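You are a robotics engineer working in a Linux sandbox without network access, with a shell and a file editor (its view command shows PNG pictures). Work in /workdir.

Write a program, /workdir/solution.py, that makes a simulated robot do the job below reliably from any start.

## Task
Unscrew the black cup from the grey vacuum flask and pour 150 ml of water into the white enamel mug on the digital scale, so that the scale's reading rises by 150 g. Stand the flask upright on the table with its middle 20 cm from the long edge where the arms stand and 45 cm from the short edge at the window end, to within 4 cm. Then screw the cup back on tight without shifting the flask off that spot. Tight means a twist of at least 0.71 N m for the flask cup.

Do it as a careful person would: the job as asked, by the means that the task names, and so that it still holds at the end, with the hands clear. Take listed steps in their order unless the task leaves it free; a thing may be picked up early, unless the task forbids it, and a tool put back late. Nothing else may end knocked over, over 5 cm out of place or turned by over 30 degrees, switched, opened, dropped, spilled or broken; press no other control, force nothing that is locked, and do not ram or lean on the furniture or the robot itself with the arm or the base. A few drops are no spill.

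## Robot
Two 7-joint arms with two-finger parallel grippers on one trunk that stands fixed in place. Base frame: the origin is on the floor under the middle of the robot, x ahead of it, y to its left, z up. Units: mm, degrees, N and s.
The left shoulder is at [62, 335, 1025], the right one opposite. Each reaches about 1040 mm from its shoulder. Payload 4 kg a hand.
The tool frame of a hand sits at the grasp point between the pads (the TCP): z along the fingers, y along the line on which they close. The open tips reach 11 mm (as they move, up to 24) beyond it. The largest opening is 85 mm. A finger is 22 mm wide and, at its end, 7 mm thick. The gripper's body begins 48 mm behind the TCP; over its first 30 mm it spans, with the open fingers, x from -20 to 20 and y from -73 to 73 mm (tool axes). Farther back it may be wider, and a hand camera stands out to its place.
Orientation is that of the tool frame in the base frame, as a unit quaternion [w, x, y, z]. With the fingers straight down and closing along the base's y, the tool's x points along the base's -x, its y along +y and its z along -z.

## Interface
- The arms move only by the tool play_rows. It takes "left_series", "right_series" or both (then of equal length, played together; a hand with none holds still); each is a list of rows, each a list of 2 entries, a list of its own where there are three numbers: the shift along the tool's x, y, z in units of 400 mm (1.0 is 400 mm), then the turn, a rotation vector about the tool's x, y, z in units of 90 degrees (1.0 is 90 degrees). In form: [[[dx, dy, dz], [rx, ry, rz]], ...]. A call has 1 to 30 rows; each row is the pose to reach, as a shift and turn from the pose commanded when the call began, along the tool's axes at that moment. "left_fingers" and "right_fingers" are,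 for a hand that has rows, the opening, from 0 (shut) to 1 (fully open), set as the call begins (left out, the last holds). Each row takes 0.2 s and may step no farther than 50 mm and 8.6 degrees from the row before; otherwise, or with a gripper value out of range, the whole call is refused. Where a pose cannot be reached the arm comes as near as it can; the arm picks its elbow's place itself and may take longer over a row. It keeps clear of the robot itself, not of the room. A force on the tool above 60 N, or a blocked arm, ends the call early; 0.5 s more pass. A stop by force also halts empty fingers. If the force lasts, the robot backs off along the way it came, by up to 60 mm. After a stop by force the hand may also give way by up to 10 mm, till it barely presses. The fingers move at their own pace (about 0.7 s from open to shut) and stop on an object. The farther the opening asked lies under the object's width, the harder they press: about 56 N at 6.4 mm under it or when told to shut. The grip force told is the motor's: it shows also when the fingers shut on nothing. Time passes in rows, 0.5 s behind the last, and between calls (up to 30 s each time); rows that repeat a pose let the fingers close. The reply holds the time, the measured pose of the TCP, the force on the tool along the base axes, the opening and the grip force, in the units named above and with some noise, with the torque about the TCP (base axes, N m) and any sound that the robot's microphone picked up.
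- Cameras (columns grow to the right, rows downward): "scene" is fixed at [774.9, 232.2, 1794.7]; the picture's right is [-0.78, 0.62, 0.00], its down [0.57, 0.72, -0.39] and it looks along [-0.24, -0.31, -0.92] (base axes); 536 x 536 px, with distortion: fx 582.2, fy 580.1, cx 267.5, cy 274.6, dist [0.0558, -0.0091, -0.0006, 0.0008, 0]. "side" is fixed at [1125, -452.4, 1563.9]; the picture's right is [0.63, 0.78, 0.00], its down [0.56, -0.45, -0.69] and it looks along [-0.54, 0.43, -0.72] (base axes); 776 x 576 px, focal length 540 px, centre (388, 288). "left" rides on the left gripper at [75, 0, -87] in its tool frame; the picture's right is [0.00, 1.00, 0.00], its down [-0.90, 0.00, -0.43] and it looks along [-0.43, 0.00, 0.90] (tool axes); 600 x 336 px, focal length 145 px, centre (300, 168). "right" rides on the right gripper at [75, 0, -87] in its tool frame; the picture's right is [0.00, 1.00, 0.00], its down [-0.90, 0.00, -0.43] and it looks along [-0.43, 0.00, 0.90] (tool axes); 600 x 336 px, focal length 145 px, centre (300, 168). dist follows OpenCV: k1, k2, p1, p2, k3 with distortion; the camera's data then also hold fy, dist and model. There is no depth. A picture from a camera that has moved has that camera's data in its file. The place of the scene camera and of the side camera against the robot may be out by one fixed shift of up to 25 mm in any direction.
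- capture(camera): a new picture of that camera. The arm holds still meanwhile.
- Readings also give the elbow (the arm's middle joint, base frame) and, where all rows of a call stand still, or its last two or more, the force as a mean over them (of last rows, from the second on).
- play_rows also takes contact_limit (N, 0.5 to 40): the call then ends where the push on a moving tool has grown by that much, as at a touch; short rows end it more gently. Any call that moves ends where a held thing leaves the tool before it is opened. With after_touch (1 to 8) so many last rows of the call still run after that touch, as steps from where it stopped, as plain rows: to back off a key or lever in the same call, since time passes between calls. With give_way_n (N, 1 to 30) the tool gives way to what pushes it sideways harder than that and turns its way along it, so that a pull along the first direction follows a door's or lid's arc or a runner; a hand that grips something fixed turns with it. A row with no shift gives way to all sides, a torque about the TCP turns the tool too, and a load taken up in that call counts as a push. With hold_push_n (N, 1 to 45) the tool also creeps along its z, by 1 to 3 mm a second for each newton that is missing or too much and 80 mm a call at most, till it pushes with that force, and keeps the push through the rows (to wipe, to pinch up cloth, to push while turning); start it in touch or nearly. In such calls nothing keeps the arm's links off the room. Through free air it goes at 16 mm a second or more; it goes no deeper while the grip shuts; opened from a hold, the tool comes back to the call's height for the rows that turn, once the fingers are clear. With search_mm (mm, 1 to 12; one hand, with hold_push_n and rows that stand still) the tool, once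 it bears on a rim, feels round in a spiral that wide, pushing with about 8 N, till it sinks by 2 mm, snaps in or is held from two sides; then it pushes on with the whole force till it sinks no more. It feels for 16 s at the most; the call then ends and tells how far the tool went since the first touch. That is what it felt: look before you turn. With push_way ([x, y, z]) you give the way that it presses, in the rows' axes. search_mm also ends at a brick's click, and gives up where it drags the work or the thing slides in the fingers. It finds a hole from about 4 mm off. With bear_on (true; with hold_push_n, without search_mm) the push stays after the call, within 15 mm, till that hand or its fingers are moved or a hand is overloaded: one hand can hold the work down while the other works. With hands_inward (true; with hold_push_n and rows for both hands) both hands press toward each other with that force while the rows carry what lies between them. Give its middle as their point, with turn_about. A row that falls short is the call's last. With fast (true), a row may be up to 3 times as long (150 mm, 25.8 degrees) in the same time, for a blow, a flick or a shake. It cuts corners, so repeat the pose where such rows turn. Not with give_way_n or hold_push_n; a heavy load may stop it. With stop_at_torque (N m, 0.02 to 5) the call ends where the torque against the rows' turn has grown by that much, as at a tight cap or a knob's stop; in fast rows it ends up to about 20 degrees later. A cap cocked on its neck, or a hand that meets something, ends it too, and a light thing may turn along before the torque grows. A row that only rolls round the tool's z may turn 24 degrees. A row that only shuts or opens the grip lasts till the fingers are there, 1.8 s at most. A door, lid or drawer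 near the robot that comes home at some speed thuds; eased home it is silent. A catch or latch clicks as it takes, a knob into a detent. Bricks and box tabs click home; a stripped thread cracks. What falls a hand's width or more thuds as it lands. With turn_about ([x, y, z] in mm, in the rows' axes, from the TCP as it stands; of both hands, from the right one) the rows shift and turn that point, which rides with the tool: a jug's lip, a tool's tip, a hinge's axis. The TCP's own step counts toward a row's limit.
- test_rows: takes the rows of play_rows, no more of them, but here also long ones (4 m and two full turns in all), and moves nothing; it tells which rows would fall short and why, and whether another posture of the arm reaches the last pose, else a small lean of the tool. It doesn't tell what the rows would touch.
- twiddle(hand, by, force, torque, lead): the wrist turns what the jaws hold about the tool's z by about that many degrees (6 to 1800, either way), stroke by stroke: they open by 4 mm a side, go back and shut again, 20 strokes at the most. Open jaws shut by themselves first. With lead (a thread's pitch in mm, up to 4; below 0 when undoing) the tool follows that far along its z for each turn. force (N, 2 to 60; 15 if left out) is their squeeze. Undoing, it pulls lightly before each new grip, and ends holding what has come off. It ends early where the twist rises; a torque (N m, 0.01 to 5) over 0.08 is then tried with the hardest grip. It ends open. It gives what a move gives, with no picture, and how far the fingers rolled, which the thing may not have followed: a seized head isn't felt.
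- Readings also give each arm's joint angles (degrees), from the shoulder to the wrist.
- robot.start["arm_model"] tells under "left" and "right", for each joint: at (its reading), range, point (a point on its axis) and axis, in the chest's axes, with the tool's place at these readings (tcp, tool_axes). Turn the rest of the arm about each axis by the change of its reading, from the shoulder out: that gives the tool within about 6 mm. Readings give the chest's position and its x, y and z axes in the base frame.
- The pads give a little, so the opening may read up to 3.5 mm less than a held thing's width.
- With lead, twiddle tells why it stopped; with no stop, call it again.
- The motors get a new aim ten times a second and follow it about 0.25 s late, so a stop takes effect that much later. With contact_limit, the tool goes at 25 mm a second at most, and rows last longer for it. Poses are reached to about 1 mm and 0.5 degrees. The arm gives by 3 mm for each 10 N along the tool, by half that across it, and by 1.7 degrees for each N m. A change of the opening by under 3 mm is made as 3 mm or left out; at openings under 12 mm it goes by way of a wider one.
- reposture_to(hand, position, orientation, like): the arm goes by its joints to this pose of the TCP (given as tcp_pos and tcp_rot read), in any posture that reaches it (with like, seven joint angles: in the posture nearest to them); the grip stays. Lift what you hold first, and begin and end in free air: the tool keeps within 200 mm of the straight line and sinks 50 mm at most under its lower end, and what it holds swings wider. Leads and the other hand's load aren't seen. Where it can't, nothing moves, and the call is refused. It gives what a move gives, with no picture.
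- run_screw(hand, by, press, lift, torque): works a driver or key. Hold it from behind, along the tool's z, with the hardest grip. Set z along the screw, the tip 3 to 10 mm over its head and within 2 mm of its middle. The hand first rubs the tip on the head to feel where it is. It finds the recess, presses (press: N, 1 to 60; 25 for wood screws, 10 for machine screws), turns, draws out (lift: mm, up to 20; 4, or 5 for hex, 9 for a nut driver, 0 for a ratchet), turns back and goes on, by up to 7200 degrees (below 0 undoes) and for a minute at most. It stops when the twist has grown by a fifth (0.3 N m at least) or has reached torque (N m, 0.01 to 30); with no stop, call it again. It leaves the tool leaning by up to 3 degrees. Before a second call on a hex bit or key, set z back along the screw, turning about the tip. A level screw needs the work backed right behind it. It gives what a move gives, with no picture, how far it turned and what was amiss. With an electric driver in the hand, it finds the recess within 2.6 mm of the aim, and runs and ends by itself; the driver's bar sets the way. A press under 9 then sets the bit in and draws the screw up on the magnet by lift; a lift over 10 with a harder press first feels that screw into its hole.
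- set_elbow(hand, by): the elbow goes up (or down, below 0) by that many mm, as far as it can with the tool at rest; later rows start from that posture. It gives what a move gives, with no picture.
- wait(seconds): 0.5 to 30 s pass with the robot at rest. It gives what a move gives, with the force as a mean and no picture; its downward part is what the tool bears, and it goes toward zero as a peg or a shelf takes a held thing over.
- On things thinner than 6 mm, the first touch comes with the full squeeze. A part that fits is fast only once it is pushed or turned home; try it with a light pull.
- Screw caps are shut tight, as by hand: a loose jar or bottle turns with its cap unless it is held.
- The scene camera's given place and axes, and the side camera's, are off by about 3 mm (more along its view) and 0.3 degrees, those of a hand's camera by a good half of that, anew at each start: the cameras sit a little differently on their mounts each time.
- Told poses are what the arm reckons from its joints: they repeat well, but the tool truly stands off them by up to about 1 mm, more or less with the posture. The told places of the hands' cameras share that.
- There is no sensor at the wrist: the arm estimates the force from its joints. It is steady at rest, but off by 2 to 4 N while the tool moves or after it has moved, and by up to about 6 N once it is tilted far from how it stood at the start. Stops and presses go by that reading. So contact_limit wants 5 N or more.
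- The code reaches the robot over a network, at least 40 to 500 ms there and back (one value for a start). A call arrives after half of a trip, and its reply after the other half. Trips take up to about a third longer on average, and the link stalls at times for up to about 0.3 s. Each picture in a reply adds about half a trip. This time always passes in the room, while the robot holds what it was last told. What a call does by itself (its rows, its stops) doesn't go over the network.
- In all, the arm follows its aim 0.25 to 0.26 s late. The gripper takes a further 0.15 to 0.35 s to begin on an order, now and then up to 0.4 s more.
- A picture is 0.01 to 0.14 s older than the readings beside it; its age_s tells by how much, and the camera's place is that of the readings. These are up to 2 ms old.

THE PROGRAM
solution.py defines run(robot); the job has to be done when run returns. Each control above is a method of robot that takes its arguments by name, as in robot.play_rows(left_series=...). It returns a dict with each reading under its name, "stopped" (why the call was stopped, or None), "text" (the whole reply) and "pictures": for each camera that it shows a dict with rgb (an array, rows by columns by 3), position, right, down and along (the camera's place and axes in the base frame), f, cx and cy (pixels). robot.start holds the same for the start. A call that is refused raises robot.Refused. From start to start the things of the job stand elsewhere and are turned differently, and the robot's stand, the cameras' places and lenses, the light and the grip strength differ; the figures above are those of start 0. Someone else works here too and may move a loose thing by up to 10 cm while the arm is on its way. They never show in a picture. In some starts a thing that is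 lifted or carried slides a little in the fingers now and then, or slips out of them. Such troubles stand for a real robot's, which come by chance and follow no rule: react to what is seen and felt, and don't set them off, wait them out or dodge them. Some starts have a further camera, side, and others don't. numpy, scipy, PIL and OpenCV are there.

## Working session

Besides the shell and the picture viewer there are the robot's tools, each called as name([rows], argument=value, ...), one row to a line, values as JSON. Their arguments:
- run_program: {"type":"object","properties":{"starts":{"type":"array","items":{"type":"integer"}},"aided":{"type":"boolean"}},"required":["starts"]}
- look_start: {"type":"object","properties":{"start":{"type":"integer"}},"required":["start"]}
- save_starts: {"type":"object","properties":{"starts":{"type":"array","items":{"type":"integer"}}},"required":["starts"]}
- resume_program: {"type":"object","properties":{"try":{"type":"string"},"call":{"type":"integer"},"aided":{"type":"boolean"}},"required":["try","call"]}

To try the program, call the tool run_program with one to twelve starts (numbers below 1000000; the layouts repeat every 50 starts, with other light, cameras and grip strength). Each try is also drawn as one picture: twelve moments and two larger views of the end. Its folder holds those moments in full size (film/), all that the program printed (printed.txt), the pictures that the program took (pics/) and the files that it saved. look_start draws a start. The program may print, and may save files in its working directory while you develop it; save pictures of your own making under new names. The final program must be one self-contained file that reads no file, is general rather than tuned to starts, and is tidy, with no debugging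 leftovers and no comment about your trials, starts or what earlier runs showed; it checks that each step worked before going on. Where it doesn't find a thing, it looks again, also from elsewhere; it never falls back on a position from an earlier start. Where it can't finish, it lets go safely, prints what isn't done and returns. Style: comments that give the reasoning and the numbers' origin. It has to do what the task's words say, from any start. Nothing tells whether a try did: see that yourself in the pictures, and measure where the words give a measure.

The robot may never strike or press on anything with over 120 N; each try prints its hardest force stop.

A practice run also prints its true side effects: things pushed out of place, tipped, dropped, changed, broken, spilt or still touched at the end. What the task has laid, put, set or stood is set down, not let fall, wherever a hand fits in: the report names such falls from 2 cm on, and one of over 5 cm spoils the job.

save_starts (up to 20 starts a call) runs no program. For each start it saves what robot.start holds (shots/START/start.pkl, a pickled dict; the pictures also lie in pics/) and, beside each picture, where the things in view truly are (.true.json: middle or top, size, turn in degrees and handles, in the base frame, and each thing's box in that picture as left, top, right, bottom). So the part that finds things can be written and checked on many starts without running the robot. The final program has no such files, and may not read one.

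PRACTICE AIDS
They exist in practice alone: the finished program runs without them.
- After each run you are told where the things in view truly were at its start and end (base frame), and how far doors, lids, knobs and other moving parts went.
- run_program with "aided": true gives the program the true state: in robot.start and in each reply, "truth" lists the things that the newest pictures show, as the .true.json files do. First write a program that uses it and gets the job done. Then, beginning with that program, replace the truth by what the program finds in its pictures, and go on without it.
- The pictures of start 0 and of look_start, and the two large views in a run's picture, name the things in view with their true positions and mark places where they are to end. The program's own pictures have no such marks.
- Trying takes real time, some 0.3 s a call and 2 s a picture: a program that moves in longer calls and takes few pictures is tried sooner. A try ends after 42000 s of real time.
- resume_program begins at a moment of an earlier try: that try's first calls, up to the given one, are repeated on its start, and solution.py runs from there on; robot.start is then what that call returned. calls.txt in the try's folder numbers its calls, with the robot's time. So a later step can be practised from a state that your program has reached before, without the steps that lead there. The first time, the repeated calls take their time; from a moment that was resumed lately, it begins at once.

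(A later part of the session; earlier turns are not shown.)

run_program(starts=[118,219,320,421,523,625,726,827,928,1029,1131,1232], aided=true)

```text
start 118: the program ran to its end; ended at 361 s after 294 calls; force stops 0; side effects: none; picture: runs/018_start118/film.png
truly, at the start (base frame, mm): vacuum flask middle [892.0, -261.0, 876.0], turned 177.0 degrees; enamel mug middle [868.0, 5.0, 808.0], turned -90.0 degrees; work table front top [810.0, -100.0, 750.0], turned -90.0 degrees
truly, at the end (base frame, mm): vacuum flask middle [861.0, -154.0, 876.0], turned 138.0 degrees; enamel mug middle [868.0, 5.0, 808.0], turned -90.0 degrees; work table front top [810.0, -100.0, 750.0], turned -90.0 degrees; flask cup middle [861.0, -154.0, 982.0], turned 180.0 degrees; marker pen middle [725.0, -420.0, 759.0], turned -70.0 degrees; digital scale tare button middle [764.0, -35.0, 769.0], slid to -0.0 (shut 0.0, open 2.0); rag middle [889.0, -430.0, 751.0], its own corners [[836.0, -357.0, 751.0], [845.0, -506.0, 751.0], [849.0, -509.0, 753.0], [836.0, -360.0, 753.0]], 53% lying open; pick-up magnet middle [760.0, -530.0, 785.0], turned -90.0 degrees; digital scale middle [850.0, 20.0, 759.0], turned -90.0 degrees; counting tub middle [1050.0, -300.0, 775.0], turned -87.0 degrees; reject tub middle [1050.0, -485.0, 775.0], turned -94.0 degrees
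truly, parts that move: digital scale tare button slides from 0 (shut) to 2 (open) mm: -0 at the start, -0 to -0 on the way, -0 at the end
The scale's reading rose by 148 g.
All done.

start 219: the program ran to its end; ended at 430 s after 243 calls; force stops 0; side effects: none; picture: runs/018_start219/film.png
truly, at the start (base frame, mm): vacuum flask middle [848.0, -166.0, 876.0], turned 27.0 degrees; enamel mug middle [918.0, 55.0, 808.0], turned -90.0 degrees; work table front top [860.0, -50.0, 750.0], turned -90.0 degrees; flask cup middle [848.0, -166.0, 982.0], turned 27.0 degrees
truly, at the end (base frame, mm): vacuum flask middle [900.0, -98.0, 876.0], turned -8.0 degrees; enamel mug middle [918.0, 55.0, 808.0], turned -90.0 degrees; work table front top [860.0, -50.0, 750.0], turned -90.0 degrees; flask cup middle [900.0, -98.0, 982.0], turned 35.0 degrees; marker pen middle [775.0, -370.0, 759.0], turned -70.0 degrees; digital scale tare button middle [814.0, 15.0, 769.0], slid to -0.0 (shut 0.0, open 2.0); rag middle [939.0, -380.0, 751.0], its own corners [[886.0, -307.0, 751.0], [895.0, -456.0, 751.0], [899.0, -459.0, 753.0], [886.0, -310.0, 753.0]], 53% lying open; pick-up magnet middle [810.0, -480.0, 785.0], turned -90.0 degrees; digital scale middle [900.0, 70.0, 759.0], turned -90.0 degrees; counting tub middle [1100.0, -250.0, 775.0], turned -87.0 degrees; reject tub middle [1100.0, -435.0, 775.0], turned -94.0 degrees
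truly, parts that move: digital scale tare button slides from 0 (shut) to 2 (open) mm: -0 at the start, -0 to -0 on the way, -0 at the end
The scale's reading rose by 151 g.
All done.

start 320: the program ran to its end; ended at 370 s after 301 calls; force stops 0; side effects: none; picture: runs/018_start320/film.png
truly, at the start (base frame, mm): vacuum flask middle [689.0, -163.0, 876.0], turned 94.0 degrees; enamel mug middle [868.0, 5.0, 808.0], turned -90.0 degrees; work table front top [810.0, -100.0, 750.0], turned -90.0 degrees; flask cup middle [689.0, -163.0, 982.0], turned 94.0 degrees
truly, at the end (base frame, mm): vacuum flask middle [851.0, -151.0, 876.0], turned 41.0 degrees; enamel mug middle [868.0, 5.0, 808.0], turned -90.0 degrees; work table front top [810.0, -100.0, 750.0], turned -90.0 degrees; flask cup middle [851.0, -151.0, 982.0], turned 80.0 degrees; marker pen middle [725.0, -420.0, 759.0], turned -70.0 degrees; digital scale tare button middle [764.0, -35.0, 769.0], slid to -0.0 (shut 0.0, open 2.0); rag middle [889.0, -430.0, 751.0], its own corners [[836.0, -357.0, 751.0], [845.0, -506.0, 751.0], [849.0, -509.0, 753.0], [836.0, -360.0, 753.0]], 53% lying open; pick-up magnet middle [760.0, -530.0, 785.0], turned -90.0 degrees; digital scale middle [850.0, 20.0, 759.0], turned -90.0 degrees; counting tub middle [1050.0, -300.0, 775.0], turned -87.0 degrees; reject tub middle [1050.0, -485.0, 775.0], turned -94.0 degrees
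truly, parts that move: digital scale tare button slides from 0 (shut) to 2 (open) mm: -0 at the start, -0 to -0 on the way, -0 at the end
The scale's reading rose by 150 g.
All done.

start 421: the program ran to its end; ended at 432 s after 250 calls; force stops 0; side effects: none; picture: runs/018_start421/film.png
truly, at the start (base frame, mm): vacuum flask middle [842.0, -172.0, 876.0], turned 155.0 degrees; enamel mug middle [918.0, 55.0, 808.0], turned -90.0 degrees; work table front top [860.0, -50.0, 750.0], turned -90.0 degrees
truly, at the end (base frame, mm): vacuum flask middle [894.0, -101.0, 876.0], turned 96.0 degrees; enamel mug middle [918.0, 55.0, 808.0], turned -90.0 degrees; work table front top [860.0, -50.0, 750.0], turned -90.0 degrees; flask cup middle [894.0, -101.0, 982.0], turned 110.0 degrees; marker pen middle [775.0, -370.0, 759.0], turned -70.0 degrees; digital scale tare button middle [814.0, 15.0, 769.0], slid to -0.0 (shut 0.0, open 2.0); rag middle [939.0, -380.0, 751.0], its own corners [[886.0, -307.0, 751.0], [895.0, -456.0, 751.0], [899.0, -458.0, 753.0], [886.0, -310.0, 753.0]], 53% lying open; pick-up magnet middle [810.0, -480.0, 785.0], turned -90.0 degrees; digital scale middle [900.0, 70.0, 759.0], turned -90.0 degrees; counting tub middle [1100.0, -250.0, 775.0], turned -87.0 degrees; reject tub middle [1100.0, -435.0, 775.0], turned -94.0 degrees; heaped strip middle [1032.0, 224.0, 755.0], turned 1.0 degrees; heaped strip middle [1028.0, 235.0, 756.0], turned -38.0 degrees
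truly, parts that move: digital scale tare button slides from 0 (shut) to 2 (open) mm: -0 at the start, -0 to -0 on the way, -0 at the end
The scale's reading rose by 149 g.
All done.

start 523: the program ran to its end; ended at 405 s after 268 calls; force stops 0; side effects: none; picture: runs/018_start523/film.png
truly, at the start (base frame, mm): vacuum flask middle [942.0, -77.0, 876.0], turned 99.0 degrees; enamel mug middle [868.0, 55.0, 808.0], turned -90.0 degrees; work table front top [810.0, -50.0, 750.0], turned -90.0 degrees
truly, at the end (base frame, mm): vacuum flask middle [849.0, -100.0, 876.0], turned 66.0 degrees; enamel mug middle [868.0, 55.0, 808.0], turned -90.0 degrees; work table front top [810.0, -50.0, 750.0], turned -90.0 degrees; flask cup middle [849.0, -100.0, 982.0], turned 114.0 degrees; marker pen middle [725.0, -370.0, 759.0], turned -70.0 degrees; digital scale tare button middle [764.0, 15.0, 769.0], slid to -0.0 (shut 0.0, open 2.0); rag middle [889.0, -380.0, 751.0], its own corners [[836.0, -307.0, 751.0], [845.0, -456.0, 751.0], [849.0, -459.0, 753.0], [836.0, -310.0, 753.0]], 53% lying open; digital scale middle [850.0, 70.0, 759.0], turned -90.0 degrees; pick-up magnet middle [760.0, -480.0, 785.0], turned -90.0 degrees; counting tub middle [1050.0, -250.0, 775.0], turned -87.0 degrees; reject tub middle [1050.0, -435.0, 775.0], turned -94.0 degrees; heaped strip middle [982.0, 223.0, 755.0], turned 1.0 degrees; heaped strip middle [978.0, 235.0, 756.0], turned -38.0 degrees
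truly, parts that move: digital scale tare button slides from 0 (shut) to 2 (open) mm: -0 at the start, -0 to -0 on the way, -0 at the end
The scale's reading rose by 148 g.
All done.

start 625: the program ran to its end; ended at 375 s after 275 calls; force stops 0; side effects: none; picture: runs/018_start625/film.png
truly, at the start (base frame, mm): vacuum flask middle [846.0, -271.0, 876.0], turned 174.0 degrees; enamel mug middle [818.0, 5.0, 808.0], turned -90.0 degrees; work table front top [760.0, -100.0, 750.0], turned -90.0 degrees
truly, at the end (base frame, mm): vacuum flask middle [804.0, -146.0, 876.0], turned 120.0 degrees; enamel mug middle [818.0, 5.0, 808.0], turned -90.0 degrees; work table front top [760.0, -100.0, 750.0], turned -90.0 degrees; flask cup middle [804.0, -146.0, 982.0], turned 125.0 degrees; marker pen middle [675.0, -420.0, 759.0], turned -70.0 degrees; digital scale tare button middle [714.0, -35.0, 769.0], slid to -0.0 (shut 0.0, open 2.0); rag middle [839.0, -430.0, 751.0], its own corners [[786.0, -357.0, 751.0], [795.0, -506.0, 751.0], [799.0, -508.0, 753.0], [786.0, -360.0, 753.0]], 53% lying open; digital scale middle [800.0, 20.0, 759.0], turned -90.0 degrees; pick-up magnet middle [710.0, -530.0, 785.0], turned -90.0 degrees; counting tub middle [1000.0, -300.0, 775.0], turned -87.0 degrees; reject tub middle [1000.0, -485.0, 775.0], turned -94.0 degrees; heaped strip middle [932.0, 174.0, 755.0], turned 1.0 degrees; heaped strip middle [928.0, 185.0, 756.0], turned -38.0 degrees; heaped strip middle [935.0, 182.0, 751.0], turned -60.0 degrees; heaped strip middle [931.0, 192.0, 755.0], turned -48.0 degrees; heaped strip middle [940.0, 184.0, 753.0], turned -38.0 degrees
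truly, parts that move: digital scale tare button slides from 0 (shut) to 2 (open) mm: -0 at the start, -0 to -0 on the way, -0 at the end
The scale's reading rose by 151 g.
All done.

start 726: the program ran to its end; ended at 397 s after 330 calls; force stops 0; side effects: none; picture: runs/018_start726/film.png
truly, at the start (base frame, mm): vacuum flask middle [701.0, -224.0, 876.0], turned -21.0 degrees; enamel mug middle [868.0, 5.0, 808.0], turned -90.0 degrees; work table front top [810.0, -100.0, 750.0], turned -90.0 degrees; flask cup middle [701.0, -224.0, 982.0], turned -21.0 degrees
truly, at the end (base frame, mm): vacuum flask middle [846.0, -149.0, 876.0], turned -85.0 degrees; enamel mug middle [868.0, 5.0, 808.0], turned -90.0 degrees; work table front top [810.0, -100.0, 750.0], turned -90.0 degrees; flask cup middle [846.0, -149.0, 982.0], turned -42.0 degrees; marker pen middle [725.0, -420.0, 759.0], turned -70.0 degrees; digital scale tare button middle [764.0, -35.0, 769.0], slid to -0.0 (shut 0.0, open 2.0); rag middle [889.0, -430.0, 751.0], its own corners [[836.0, -357.0, 751.0], [845.0, -506.0, 751.0], [849.0, -509.0, 753.0], [836.0, -360.0, 753.0]], 53% lying open; digital scale middle [850.0, 20.0, 759.0], turned -90.0 degrees; pick-up magnet middle [760.0, -530.0, 785.0], turned -90.0 degrees; counting tub middle [1050.0, -300.0, 775.0], turned -87.0 degrees; reject tub middle [1050.0, -485.0, 775.0], turned -94.0 degrees; heaped strip middle [982.0, 173.0, 755.0], turned 1.0 degrees; heaped strip middle [978.0, 185.0, 756.0], turned -38.0 degrees; heaped strip middle [985.0, 182.0, 751.0], turned -60.0 degrees; heaped strip middle [981.0, 192.0, 755.0], turned -48.0 degrees; heaped strip middle [990.0, 184.0, 753.0], turned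 -38.0 degrees
truly, parts that move: digital scale tare button slides from 0 (shut) to 2 (open) mm: -0 at the start, -0 to -0 on the way, -0 at the end
The scale's reading rose by 151 g.
All done.

start 827: the program ran to its end; ended at 416 s after 260 calls; force stops 0; side effects: none; picture: runs/018_start827/film.png
truly, at the start (base frame, mm): vacuum flask middle [861.0, -145.0, 876.0], turned 173.0 degrees; enamel mug middle [868.0, 55.0, 808.0], turned -90.0 degrees; work table front top [810.0, -50.0, 750.0], turned -90.0 degrees
truly, at the end (base frame, mm): vacuum flask middle [857.0, -99.0, 876.0], turned 122.0 degrees; enamel mug middle [868.0, 55.0, 808.0], turned -90.0 degrees; work table front top [810.0, -50.0, 750.0], turned -90.0 degrees; flask cup middle [857.0, -99.0, 982.0], turned 178.0 degrees; marker pen middle [725.0, -370.0, 759.0], turned -70.0 degrees; digital scale tare button middle [764.0, 15.0, 769.0], slid to -0.0 (shut 0.0, open 2.0); rag middle [889.0, -380.0, 751.0], its own corners [[836.0, -307.0, 751.0], [845.0, -456.0, 751.0], [849.0, -459.0, 753.0], [836.0, -310.0, 753.0]], 53% lying open; digital scale middle [850.0, 70.0, 759.0], turned -90.0 degrees; pick-up magnet middle [760.0, -480.0, 785.0], turned -90.0 degrees; counting tub middle [1050.0, -250.0, 775.0], turned -87.0 degrees; reject tub middle [1050.0, -435.0, 775.0], turned -94.0 degrees; heaped strip middle [982.0, 223.0, 755.0], turned 1.0 degrees; heaped strip middle [978.0, 235.0, 756.0], turned -38.0 degrees; heaped strip middle [985.0, 232.0, 751.0], turned -60.0 degrees; heaped strip middle [981.0, 242.0, 755.0], turned -48.0 degrees; heaped strip middle [990.0, 234.0, 753.0], turned -38.0 degrees
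truly, parts that move: digital scale tare button slides from 0 (shut) to 2 (open) mm: -0 at the start, -0 to -0 on the way, -0 at the end
The scale's reading rose by 150 g.
All done.

start 928: the program ran to its end; ended at 414 s after 266 calls; force stops 0; side effects: none; picture: runs/018_start928/film.png
truly, at the start (base frame, mm): vacuum flask middle [796.0, -114.0, 876.0], turned -169.0 degrees; enamel mug middle [818.0, 55.0, 808.0], turned -90.0 degrees; work table front top [760.0, -50.0, 750.0], turned -90.0 degrees; flask cup middle [796.0, -114.0, 982.0], turned -169.0 degrees
truly, at the end (base frame, mm): vacuum flask middle [804.0, -107.0, 876.0], turned 146.0 degrees; enamel mug middle [818.0, 55.0, 808.0], turned -90.0 degrees; work table front top [760.0, -50.0, 750.0], turned -90.0 degrees; flask cup middle [804.0, -107.0, 982.0], turned 177.0 degrees; marker pen middle [675.0, -370.0, 759.0], turned -70.0 degrees; digital scale tare button middle [714.0, 15.0, 769.0], slid to -0.0 (shut 0.0, open 2.0); rag middle [839.0, -380.0, 751.0], its own corners [[786.0, -307.0, 751.0], [795.0, -456.0, 751.0], [799.0, -459.0, 753.0], [786.0, -310.0, 753.0]], 53% lying open; pick-up magnet middle [710.0, -480.0, 785.0], turned -90.0 degrees; digital scale middle [800.0, 70.0, 759.0], turned -90.0 degrees; counting tub middle [1000.0, -250.0, 775.0], turned -87.0 degrees; reject tub middle [1000.0, -435.0, 775.0], turned -94.0 degrees; heaped strip middle [932.0, 223.0, 755.0], turned 1.0 degrees; heaped strip middle [928.0, 235.0, 756.0], turned -38.0 degrees
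truly, parts that move: digital scale tare button slides from 0 (shut) to 2 (open) mm: -0 at the start, -0 to -0 on the way, -0 at the end
The scale's reading rose by 151 g.
All done.

start 1029: the program ran to its end; ended at 368 s after 282 calls; force stops 0; side effects: none; picture: runs/018_start1029/film.png
truly, at the start (base frame, mm): vacuum flask middle [684.0, -262.0, 876.0], turned -132.0 degrees; enamel mug middle [868.0, 5.0, 808.0], turned -90.0 degrees; work table front top [810.0, -100.0, 750.0], turned -90.0 degrees; flask cup middle [684.0, -262.0, 982.0], turned -132.0 degrees
truly, at the end (base frame, mm): vacuum flask middle [853.0, -150.0, 876.0], turned 170.0 degrees; enamel mug middle [868.0, 5.0, 808.0], turned -90.0 degrees; work table front top [810.0, -100.0, 750.0], turned -90.0 degrees; flask cup middle [853.0, -150.0, 982.0], turned -142.0 degrees; marker pen middle [725.0, -420.0, 759.0], turned -70.0 degrees; digital scale tare button middle [764.0, -35.0, 769.0], slid to -0.0 (shut 0.0, open 2.0); rag middle [889.0, -430.0, 751.0], its own corners [[836.0, -357.0, 751.0], [845.0, -506.0, 751.0], [849.0, -508.0, 753.0], [836.0, -360.0, 753.0]], 53% lying open; pick-up magnet middle [760.0, -530.0, 785.0], turned -90.0 degrees; digital scale middle [850.0, 20.0, 759.0], turned -90.0 degrees; counting tub middle [1050.0, -300.0, 775.0], turned -87.0 degrees; reject tub middle [1050.0, -485.0, 775.0], turned -94.0 degrees
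truly, parts that move: digital scale tare button slides from 0 (shut) to 2 (open) mm: -0 at the start, -0 to -0 on the way, -0 at the end
The scale's reading rose by 152 g.
All done.

start 1131: the program ran to its end; ended at 358 s after 286 calls; force stops 0; side effects: none; picture: runs/018_start1131/film.png
truly, at the start (base frame, mm): vacuum flask middle [769.0, -183.0, 876.0], turned 4.0 degrees; enamel mug middle [918.0, 55.0, 808.0], turned -90.0 degrees; work table front top [860.0, -50.0, 750.0], turned -90.0 degrees; flask cup middle [769.0, -183.0, 982.0], turned 4.0 degrees
truly, at the end (base frame, mm): vacuum flask middle [897.0, -95.0, 876.0], turned -59.0 degrees; enamel mug middle [918.0, 55.0, 808.0], turned -90.0 degrees; work table front top [860.0, -50.0, 750.0], turned -90.0 degrees; flask cup middle [897.0, -95.0, 982.0], turned -3.0 degrees; marker pen middle [775.0, -370.0, 759.0], turned -70.0 degrees; digital scale tare button middle [814.0, 15.0, 769.0], slid to -0.0 (shut 0.0, open 2.0); rag middle [939.0, -380.0, 751.0], its own corners [[886.0, -307.0, 751.0], [895.0, -456.0, 751.0], [899.0, -458.0, 753.0], [886.0, -310.0, 753.0]], 53% lying open; digital scale middle [900.0, 70.0, 759.0], turned -90.0 degrees; pick-up magnet middle [810.0, -480.0, 785.0], turned -90.0 degrees; counting tub middle [1100.0, -250.0, 775.0], turned -87.0 degrees; reject tub middle [1100.0, -435.0, 775.0], turned -94.0 degrees
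truly, parts that move: digital scale tare button slides from 0 (shut) to 2 (open) mm: -0 at the start, -0 to -0 on the way, -0 at the end
The scale's reading rose by 151 g.
All done.

start 1232: the program ran to its end; ended at 377 s after 270 calls; force stops 0; side effects: none; picture: runs/018_start1232/film.png
truly, at the start (base frame, mm): vacuum flask middle [849.0, -223.0, 876.0], turned -168.0 degrees; enamel mug middle [918.0, 5.0, 808.0], turned -90.0 degrees; work table front top [860.0, -100.0, 750.0], turned -90.0 degrees
truly, at the end (base frame, mm): vacuum flask middle [899.0, -145.0, 876.0], turned 147.0 degrees; enamel mug middle [918.0, 5.0, 808.0], turned -90.0 degrees; work table front top [860.0, -100.0, 750.0], turned -90.0 degrees; flask cup middle [899.0, -145.0, 982.0], turned -153.0 degrees; marker pen middle [775.0, -420.0, 759.0], turned -70.0 degrees; digital scale tare button middle [814.0, -35.0, 769.0], slid to -0.0 (shut 0.0, open 2.0); rag middle [939.0, -430.0, 751.0], its own corners [[886.0, -357.0, 751.0], [895.0, -506.0, 751.0], [899.0, -509.0, 753.0], [886.0, -360.0, 753.0]], 53% lying open; digital scale middle [900.0, 20.0, 759.0], turned -90.0 degrees; pick-up magnet middle [810.0, -530.0, 785.0], turned -90.0 degrees; counting tub middle [1100.0, -300.0, 775.0], turned -87.0 degrees; reject tub middle [1100.0, -485.0, 775.0], turned -94.0 degrees
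truly, parts that move: digital scale tare button slides from 0 (shut) to 2 (open) mm: -0 at the start, -0 to -0 on the way, -0 at the end
The scale's reading rose by 148 g.
All done.
```

```bash
cd /workdir && ls && ls runs && wc dev/p1.py dev/p2.py && cat dev/p1.py
```

```text
dev
pics
runs
shots
solution.py
start0
003_start0
004_start0
004_start3
005_start0
006_start0
007_start0
008_start1
008_start12
008_start14
008_start17
008_start2
008_start22
008_start23
008_start3
008_start4
008_start6
008_start7
008_start9
009_start12
010_start11
010_start24
010_start25
010_start30
010_start62
010_start66
010_start8
010_start84
011_start11
012_start0
012_start1
012_start11
012_start24
013_start0
013_start12
013_start14
013_start17
013_start2
013_start3
013_start4
013_start6
013_start7
013_start9
014_start0
014_start12
014_start14
014_start17
014_start2
014_start22
014_start3
014_start4
014_start6
014_start7
015_start12
016_start10
016_start12
016_start13
016_start15
016_start16
016_start17
016_start22
016_start5
017_start12
017_start18
018_start1029
018_start1131
018_start118
018_start1232
018_start219
018_start320
018_start421
018_start523
018_start625
018_start726
018_start827
018_start928
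  386  2848 20593 dev/p1.py
  619  3720 31671 dev/p2.py
 1005  6568 52264 total
"""Open the vacuum flask, pour 150 g into the mug on the scale, stand the flask on its spot and shut it.

The spot is out of reach from above, so both hands work from the side: the right one holds the flask,
the left one turns the cup in strokes and keeps it while its camera reads the scale.
Everything is found with the hand cameras, whose places are known ten times better than the fixed ones'.
Units are mm, degrees, s, g and N m. Headings count from the base's x towards its y.
"""
import cv2
import numpy as np
from scipy.spatial.transform import Rotation

AHEAD, LEFT, UP = np.eye(3)

# From the task.
GRAMS = 150
SPOT = (200, 450)           # from the long edge and from the short edge at the window
TIGHT = 0.71

# From the robot's description.
RIGHT_SHOULDER = np.array([62.0, -335.0, 1025.0])
CAMERA_MOUNT = np.array([75.0, 0.0, -87.0])

# Sizes of the things, measured in the hand cameras' pictures.
TABLE_TOP = 750.0
SCALE_TOP = TABLE_TOP + 18
MUG_RIM = SCALE_TOP + 80
BODY_RADIUS, NECK_RADIUS = 38.0, 27.5
SHOULDER_HEIGHT, FLASK_HEIGHT = 191.5, 253.0
CUP_SEAT, CUP_HEIGHT = 199.0, 66.0      # the shut cup's rim above the flask's foot; the cup's own height
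THREAD_PITCH, THREAD_LENGTH = 4.0, 4.5

# How the things are handled.
FLASK_GRIP = 115            # above the foot: at the centre of mass, and the wrist passes over small things
CUP_GRIP = 30               # above the cup's rim: clear of the other hand's camera
CUP_PITCH = 10              # the left hand dips this much, for the same reason
HOLD_HEADING = 45           # the right hand comes from the right and leaves room for ...
STROKE = (-55, -5)          # ... the left one to swing between these headings
WORK_PLACE = (120, 420)     # near the spot, but well within both arms' reach
CARRY_HEIGHT = 20           # of the flask's foot above the table
POUR_HEADING = -10          # the flask tips to this hand's left, over the mug and past the display
FIRM = 1.25                 # a reading of twist that is surely above TIGHT: the arms' estimates err by up to 0.4


class Trouble(Exception):
    """A step did not work."""


# ---------------------------------------------------------------------------------------------- geometry

def unit(vector):
    return vector / np.linalg.norm(vector, axis=-1, keepdims=True)


def towards(heading):
    return np.array([np.cos(np.radians(heading)), np.sin(np.radians(heading)), 0.0])


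def heading_of(vector):
    return np.degrees(np.arctan2(vector[1], vector[0]))


def apart(a, b):
    """The distance as seen from above."""
    return np.linalg.norm((a - b)[..., :2], axis=-1)


def at_height(point, height):
    return np.array([point[0], point[1], height])


def side_axes(heading, pitch=0.0, roll=0.0):
    """Tool axes (as columns) of a hand that points along heading, dipped by pitch, with its camera on top."""
    level = np.column_stack([UP, towards(heading - 90), towards(heading)])
    return level @ Rotation.from_euler("YZ", [-pitch, roll], degrees=True).as_matrix()


def turn_between(a, b):
    """The smallest rotation that takes the unit vector a to b."""
    return Rotation.from_quat([*np.cross(a, b), 1 + a @ b]).as_matrix()


def lattice(origin, *spans):
    """A grid of points round origin; each span is (direction, from, to, step)."""
    points = np.array([origin], float)
    for way, low, high, step in spans:
        points = (points[:, None] + np.arange(low, high + step / 2, step)[:, None] * way).reshape(-1, 3)
    return points


# ------------------------------------------------------------------------------------------------ seeing

class View:
    """One picture of a hand camera, with its geometry."""

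    # The left half of the hand's own outline in its picture, for openings of 70 to 85 mm.
    OWN_HAND = np.array([(55, 336), (138, 236), (203, 222), (210, 198), (236, 183), (254, 190),
                         (260, 226), (246, 232), (250, 256)])

    def __init__(self, picture, eye):
        self.rgb = np.asarray(picture["rgb"], np.float32)
        self.eye = eye
        self.axes = np.array([picture[k] for k in ("right", "down", "along")], float)
        self.focal = picture["f"]
        self.centre = np.array([picture["cx"], picture["cy"]]) - 0.5
        self.clear = np.zeros(self.rgb.shape[:2], np.uint8)
        self.clear[3:-3, 3:-3] = 1
        mirrored = self.OWN_HAND[::-1] * (-1, 1) + (self.rgb.shape[1], 0)
        cv2.fillPoly(self.clear, [np.vstack([self.OWN_HAND, mirrored]).astype(np.int32)], 0)
        # Brightness and two colour differences: the grey flask differs from the wall mostly in tint.
        mix = np.float32([[1 / 3, 1 / 3, 1 / 3], [0.8, 0, -0.8], [-0.4, 0.8, -0.4]])
        self.tones = cv2.GaussianBlur(cv2.transform(self.rgb, mix), (0, 0), 0.8)

    def pixels(self, points):
        local = (points - self.eye) @ self.axes.T
        return self.centre + self.focal * local[..., :2] / np.maximum(local[..., 2:], 1.0)

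    def grain(self, point):
        """Millimetres to a pixel at that point."""
        return max((point - self.eye) @ self.axes[2], 60) / self.focal

    def level(self, middle, heading, width, depth, grain):
        """The level plane through middle, seen from above with heading upward, and which of it is in sight."""
        right, down = np.meshgrid(*(np.arange(grain / 2, size, grain) - size / 2 for size in (width, depth)))
        pixels = self.pixels(middle + right[..., None] * towards(heading - 90) - down[..., None] * towards(heading))
        return sample(self.rgb, pixels), nearest(self.clear, pixels) > 0

    def edge_field(self):
        """Each pixel's edge direction as a doubled angle, of length near 1 above the grain (3 levels a pixel)."""
        dx, dy = (cv2.Sobel(self.tones, cv2.CV_32F, *order) / 8 for order in ((1, 0), (0, 1)))
        return ((dx + 1j * dy) ** 2).sum(2) / ((dx * dx + dy * dy).sum(2) + 3 ** 2)


def nearest(image, pixels):
    column = np.clip(np.rint(pixels[..., 0]), 0, image.shape[1] - 1).astype(int)
    row = np.clip(np.rint(pixels[..., 1]), 0, image.shape[0] - 1).astype(int)
    return image[row, column]


def sample(image, pixels):
    return cv2.remap(image, pixels.astype(np.float32), None, cv2.INTER_CUBIC, borderMode=cv2.BORDER_REPLICATE)


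class Shape:
    """A turned solid, found by laying its outline on the edges in pictures. Its pose is a foot and an axis.

    profile lists (height, radius, shade) from the foot up. The shade is that of the wall above the point:
    1 darker than anything behind it, -1 lighter, 0 either, None left out of the outline.
    bands lists (height, radius, shade) of rings where the colour changes: 1 dark above, -1 dark below.
    """

    def __init__(self, profile, bands=()):
        walls, rings, slopes = [], [], [-np.pi / 2]
        turns = np.radians(np.arange(5, 360, 10))
        for (h0, r0, shade), (h1, r1, _) in zip(profile, profile[1:]):
            slopes.append(np.arctan2(r0 - r1, h1 - h0))
            count = max(1, round(np.hypot(h1 - h0, 2 * (r1 - r0)) / 4))
            if shade is not None:
                walls += [(h0 + t * (h1 - h0), r0 + t * (r1 - r0), side, slopes[-1], shade)
                          for t in (np.arange(count) + 0.5) / count for side in (-1, 1)]
        slopes.append(np.pi / 2)
        for (h, r, shade), below, above in zip(profile, slopes, slopes[1:]):
            if shade is not None and above > below + 0.2:
                rings += [(h, r, turn, below, above, shade, False) for turn in turns]
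        for h, r, shade in bands:
            rings += [(h, r, turn, 0, 0, shade, True) for turn in turns if np.cos(turn) > 0]
        self.walls, self.rings = np.array(walls).T, np.array(rings).T

    def outline(self, view, feet, axes):
        """For each pose the outline's pixels, their outward normals and which are in sight; and their shades."""
        foot, axis = np.broadcast_arrays(np.atleast_2d(feet)[:, None], np.atleast_2d(axes)[:, None])
        eye_height = ((view.eye - foot) * axis).sum(-1)
        across = view.eye - foot - eye_height[..., None] * axis
        distance, front = np.linalg.norm(across, axis=-1), unit(across)
        flank = np.cross(axis, front)

        # A wall's outline runs where the line of sight grazes it.
        h, r, side, slope, wall_shades = self.walls
        cosine = (r - np.tan(slope) * (eye_height - h)) / distance
        turn = side * np.arccos(np.clip(cosine, -1, 1))
        radial = np.cos(turn)[..., None] * front + np.sin(turn)[..., None] * flank
        points = [foot + h[:, None] * axis + r[:, None] * radial]
        ways = [side[:, None] * (np.cos(slope)[:, None] * axis - np.sin(slope)[:, None] * radial)]
        shown = [np.abs(cosine) < 0.95]

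        # A corner's ring is outline where just one of its two faces looks at the camera.
        h, r, turn, below, above, ring_shades, band = self.rings
        lower, upper = (np.cos(s) * (distance * np.cos(turn) - r) + np.sin(s) * (eye_height - h) > 0
                        for s in (below, above))
        radial = np.cos(turn)[:, None] * front + np.sin(turn)[:, None] * flank
        points.append(foot + h[:, None] * axis + r[:, None] * radial)
        ways.append(np.cross(axis, radial) * np.where(upper, 1, -1)[..., None])
        shown.append(np.where(band > 0, upper, lower != upper))

        points, ways, shown = (np.concatenate(parts, 1) for parts in (points, ways, shown))
        pixels = view.pixels(points)
        normals = unit(view.pixels(points + 0.1 * ways) - pixels + 1e-9)[..., ::-1] * (-1, 1)
        return pixels, normals, shown & (nearest(view.clear, pixels) > 0), np.r_[wall_shades, ring_shades]

    def scores(self, views, feet, axes):
        """How well each pose's outline lies along edges, from about 0 (by chance) towards 1."""
        feet, axes = np.broadcast_arrays(np.atleast_2d(feet), axes)
        total, count = np.zeros((2, len(feet)))
        for view in views:
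            field = view.edge_field()
            for part in (slice(i, i + 1000) for i in range(0, len(feet), 1000)):
                pixels, normals, shown, shades = self.outline(view, feet[part], axes[part])
                match = (nearest(field, pixels) * (normals[..., 0] - 1j * normals[..., 1]) ** 2).real
                outer, inner = (nearest(view.tones[..., 0], pixels + k * normals) for k in (1.2, -1.2))
                total[part] += (np.where(shades * (outer - inner) < 0, -np.abs(match) / 2, match) * shown).sum(1)
                count[part] += shown.sum(1)
        return total / (count + 15 * len(views))     # a pose that is barely in sight cannot score high

    def fit(self, views, foot, axis, shifts, leans, pivot):
        """Draws the outline onto the nearest edges, by weighted least squares. Returns foot, axis and score.

        shifts and leans are the ways in which the place and the axis may change, each as long as it is
        uncertain. The solid leans about the height pivot.
        """
        shifts, leans = np.reshape(shifts, (-1, 3)), np.reshape(leans, (-1, 3))
        size = len(shifts) + len(leans)

        def pose(x):
            leant = unit(axis + x[..., len(shifts):] @ leans)
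            return foot + x[..., :len(shifts)] @ shifts + pivot * (axis - leant), leant

        x = np.zeros(size)
        for reach in (4, 3, 2.5, 2, 2, 2):
            matrix, vector = np.eye(size), -x
            for view in views:
                nudged = x + np.vstack([np.zeros(size), 0.01 * np.eye(size)])
                pixels, normals, shown, shades = self.outline(view, *pose(nudged))
                if shown[0].any():
                    pixels, normals, shades = pixels[:, shown[0]], normals[0, shown[0]], shades[shown[0]]
                    jacobian = ((pixels[1:] - pixels[0]) * normals).sum(-1) / 0.01
                    offsets, weights = nearest_edges(view, pixels[0], normals, shades, reach)
                    matrix = matrix + (jacobian * weights) @ jacobian.T
                    vector = vector + (jacobian * weights) @ offsets
            x = x + np.linalg.solve(matrix, vector)
        return (*pose(x), self.scores(views, *pose(x))[0])

    def find(self, views, feet, axes=UP, shifts=(20 * AHEAD, 20 * LEFT), leans=(), pivot=0.0):
        """Refines the four best of the poses given and returns the winner's foot, axis and score."""
        feet, axes = np.broadcast_arrays(feet, axes)
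        best = np.argsort(-self.scores(views, feet, axes))[:4]
        return max((self.fit(views, feet[i], axes[i], shifts, leans, pivot) for i in best), key=lambda fit: fit[2])

    def find_held(self, view, foot, axis, pivot, closing):
        """Finds a thing that may have slid and swivelled between pads that close along closing."""
        forward = unit(np.cross(axis, closing))
        freedom = ((8 * axis, 2 * closing, 8 * forward), (0.1 * forward, 0.01 * closing), pivot)
        step = 2 * view.grain(foot + pivot * axis)
        middles = lattice(foot + pivot * axis, (axis, -30, 8, 2 * step), (forward, -12, 12, 2 * step))
        axes = unit(lattice(axis, (forward, -0.2, 0.2, 0.05)))
        feet = (middles[:, None] - pivot * axes).reshape(-1, 3)
        foot, axis, _ = self.find([view], feet, np.tile(axes, (len(middles), 1)), *freedom)
        # The long sides fit at any height, so the height gets a finer search of its own.
        return self.find([view], lattice(foot, (axis, -40, 40, step / 2)), axis, *freedom)


def nearest_edges(view, pixels, normals, shades, reach):
    """For each outline point, how many pixels along its normal the likeliest edge lies, and a weight for it."""
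    steps = np.arange(-reach - 1, reach + 1.1, 0.5)
    line = pixels[:, None] + steps[:, None] * normals[:, None]
    along = (normals[:, ::-1] * (-1, 1))[:, None]
    tones = sum(sample(view.tones, line + k * along) for k in (-1.2, 0, 1.2)) / 3
    change = tones[:, 2:] - tones[:, :-2]
    strength = np.linalg.norm(change, axis=-1) * (shades[:, None] * change[..., 0] >= 0)
    before, here, after = strength[:, :-2], strength[:, 1:-1], strength[:, 2:]
    peak = (here > before) & (here >= after)
    offsets = steps[2:-2] + peak * 0.25 * (after - before) / np.maximum(2 * here - before - after, 1e-6)
    weights = peak * here ** 2 / (here ** 2 + 5 ** 2) / (1 + (3 * offsets / reach) ** 2)
    best = (np.arange(len(pixels)), (weights * np.sqrt(here)).argmax(1))
    return offsets[best], weights[best]


BODY_PROFILE = [(0, 37.5, 1), (9, BODY_RADIUS, 0), (SHOULDER_HEIGHT, BODY_RADIUS, 0)]
NECK_PROFILE = [(197, NECK_RADIUS, 0), (FLASK_HEIGHT, NECK_RADIUS, 0)]
CUP_PROFILE = [(0, 37.3, 1), (8, 37, 1), (58, 33.6, 1), (63.5, 31.6, 1), (CUP_HEIGHT, 27, 1)]
FOOT_RING = (9, BODY_RADIUS, -1)
SHUT_FLASK = Shape(BODY_PROFILE + [(196, 30, None)] + [(CUP_SEAT + h, r, shade) for h, r, shade in CUP_PROFILE],
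                   [FOOT_RING])
OPEN_FLASK = Shape(BODY_PROFILE + NECK_PROFILE, [FOOT_RING])
NECK = Shape([(SHOULDER_HEIGHT, BODY_RADIUS, None)] + NECK_PROFILE)
CUP = Shape(CUP_PROFILE)
CUP_RIM = Shape([(0, 36.8, 1), (8, 36.7, 1), (18, 35.5, None), (58, 33.6, None)])
MUG = Shape([(0, 37.5, -1), (35, 39, 0), (76, 41, None), (78.5, 44, 1), (80.5, 42.5, 1)], [(76, 42, 1)])


def find_table_edge(views, headings, middle, length, depth):
    """A point on an edge of the table, the heading from it into the table, and a score up to 1.

    Lines near middle are tried: the pale top is brighter than the floor all along the edge.
    """
    best = (None, None, 0.0)
    for heading in headings:
        total = count = 0
        for view in views:
            plane, seen = view.level(middle, heading, length, depth, 3)
            light = np.log(np.maximum(plane[..., 1:].mean(2), 20))
            step = np.minimum(light[:-8], light[3:-5]) - np.maximum(light[5:-3], light[8:])
            seen = seen[:-8] & seen[8:]
            total, count = total + (np.tanh(np.maximum(step, 0) / 0.25) * seen).sum(1), count + seen.sum(1)
        score = total / (count + 30)
        row = score.argmax()
        if score[row] > best[2]:
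            best = (middle + (depth / 2 - 3 * (row + 4.5)) * towards(heading), heading, score[row])
    return best


def find_mug(views, display):
    """The mug's foot and a score. It stands on the scale's plate, behind the display."""
    foot, _, score = MUG.find(views, lattice(display, (AHEAD, 40, 180, 2.5), (LEFT, -90, 90, 2.5)))
    return foot, score


def find_display(views, middle, size):
    """The place near middle that looks most like the scale's pale green display with the mug behind it, or None."""
    total = count = 0
    for view in views:
        plane, seen = view.level(middle, 0, size, size, 4)
        plane = cv2.GaussianBlur(plane, (0, 0), 2)
        light = plane.mean(2) + 30
        green = (plane[..., 1] - (plane[..., 0] + plane[..., 2]) / 2) / light
        # It is about 0.03 greener, and no darker, than the even grey plate 30 to 50 mm behind and beside it.
        ring = [(8, -8), (8, 0), (8, 8), (0, 12), (4, -10)]
        greens, lights = (np.array([np.roll(layer, step, (0, 1)) for step in ring]) for layer in (green, light))
        even = np.clip(2 - 4 * np.ptp(np.log(lights), axis=0), 0, 1) * (light > 0.95 * lights.min(0))
        total, count = total + (green - greens.max(0)) * even * (green < 0.12) * seen, count + seen
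    tint = total / np.maximum(count, 1)
    peaks = np.argwhere((tint == cv2.dilate(tint, np.ones((21, 21)))) & (tint > 0.008))
    best = (None, 0.52)     # the display scores about 0.6 to 0.8, other places under 0.5
    for peak in sorted(peaks, key=lambda peak: -tint[tuple(peak)])[:4]:
        display = middle + np.r_[size / 2 - 2 - 4 * peak, 0]
        score = find_mug(views, display)[1] + 10 * min(tint[tuple(peak)], 0.03)
        if score > best[1]:
            best = (display, score)
    return best[0]


class Display:
    """Reads the scale's three figures by matching them with pictures of its type."""

    # Ink of 0 to 9 and g as they look on the display, 11 by 17 mm each, one character to a square millimetre.
    TYPE = """
@GLYPHS@
    """
    CELLS = ((0, 0), (0, 22), (0, 45))      # where the figures begin (row, column), in half millimetres
    UNIT_CELL = (8, 79)                     # and the g

    def __init__(self, middle, heading):
        self.middle, self.heading = middle, heading
        ink = np.float32([[int(c) for c in line.replace(".", "0")] for line in self.TYPE.split()])
        self.sharp = [cv2.resize(glyph, None, fx=2, fy=2) for glyph in np.hsplit(ink, 11)]
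        self.blur = 1.5

    def match(self, view, heading, blur, leeway):
        """The worst correlation among the characters, the number they spell and the display's middle."""
        light = view.level(self.middle, heading, 52 + 2 * leeway, 22 + 2 * leeway, 0.5)[0].mean(2)
        # Dividing by the background takes out glare and shadows.
        ink = -light / (cv2.GaussianBlur(cv2.dilate(light, np.ones((11, 11))), (0, 0), 4) + 5)
        fits = np.array([cv2.matchTemplate(ink, cv2.GaussianBlur(glyph, (0, 0), blur, borderType=cv2.BORDER_CONSTANT),
                                           cv2.TM_CCOEFF_NORMED) for glyph in self.sharp])
        rows, columns = np.subtract(fits.shape[1:], self.UNIT_CELL)
        figures = np.array([fits[:10, r:r + rows, c:c + columns] for r, c in self.CELLS])
        total = figures.max(1).sum(0) + fits[10, -rows:, -columns:]
        row, column = np.unravel_index(total.argmax(), total.shape)
        found = figures[:, :, row, column]
        shift = ((rows - 1) / 2 - row) * towards(heading) + (column - (columns - 1) / 2) * towards(heading - 90)
        return found.max(1).min(), int(found.argmax(1) @ (100, 10, 1)), self.middle + shift / 2

    def lock_on(self, view):
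        """Settles the display's exact place and heading, and the camera's blur. Returns the worst correlation."""
        heading = max(self.heading + np.arange(-30, 31, 3), key=lambda h: self.match(view, h, self.blur, 35)[0])
        quality, _, middle = self.match(view, heading, self.blur, 35)
        if quality > 0.7:
            self.middle = middle
            self.heading = max(heading + np.arange(-3, 4), key=lambda h: self.match(view, h, self.blur, 4)[0])
            self.blur = max((1.0, 1.5, 2.0, 2.5, 3.0), key=lambda b: self.match(view, self.heading, b, 4)[0])
        return self.match(view, self.heading, self.blur, 4)[0]

    def read(self, view):
        """Grams, or None. A clear figure correlates by over 0.9; below 0.72 it could be another one."""
        quality, grams, _ = self.match(view, self.heading, self.blur, 4)
        return grams if quality > 0.72 else None
```

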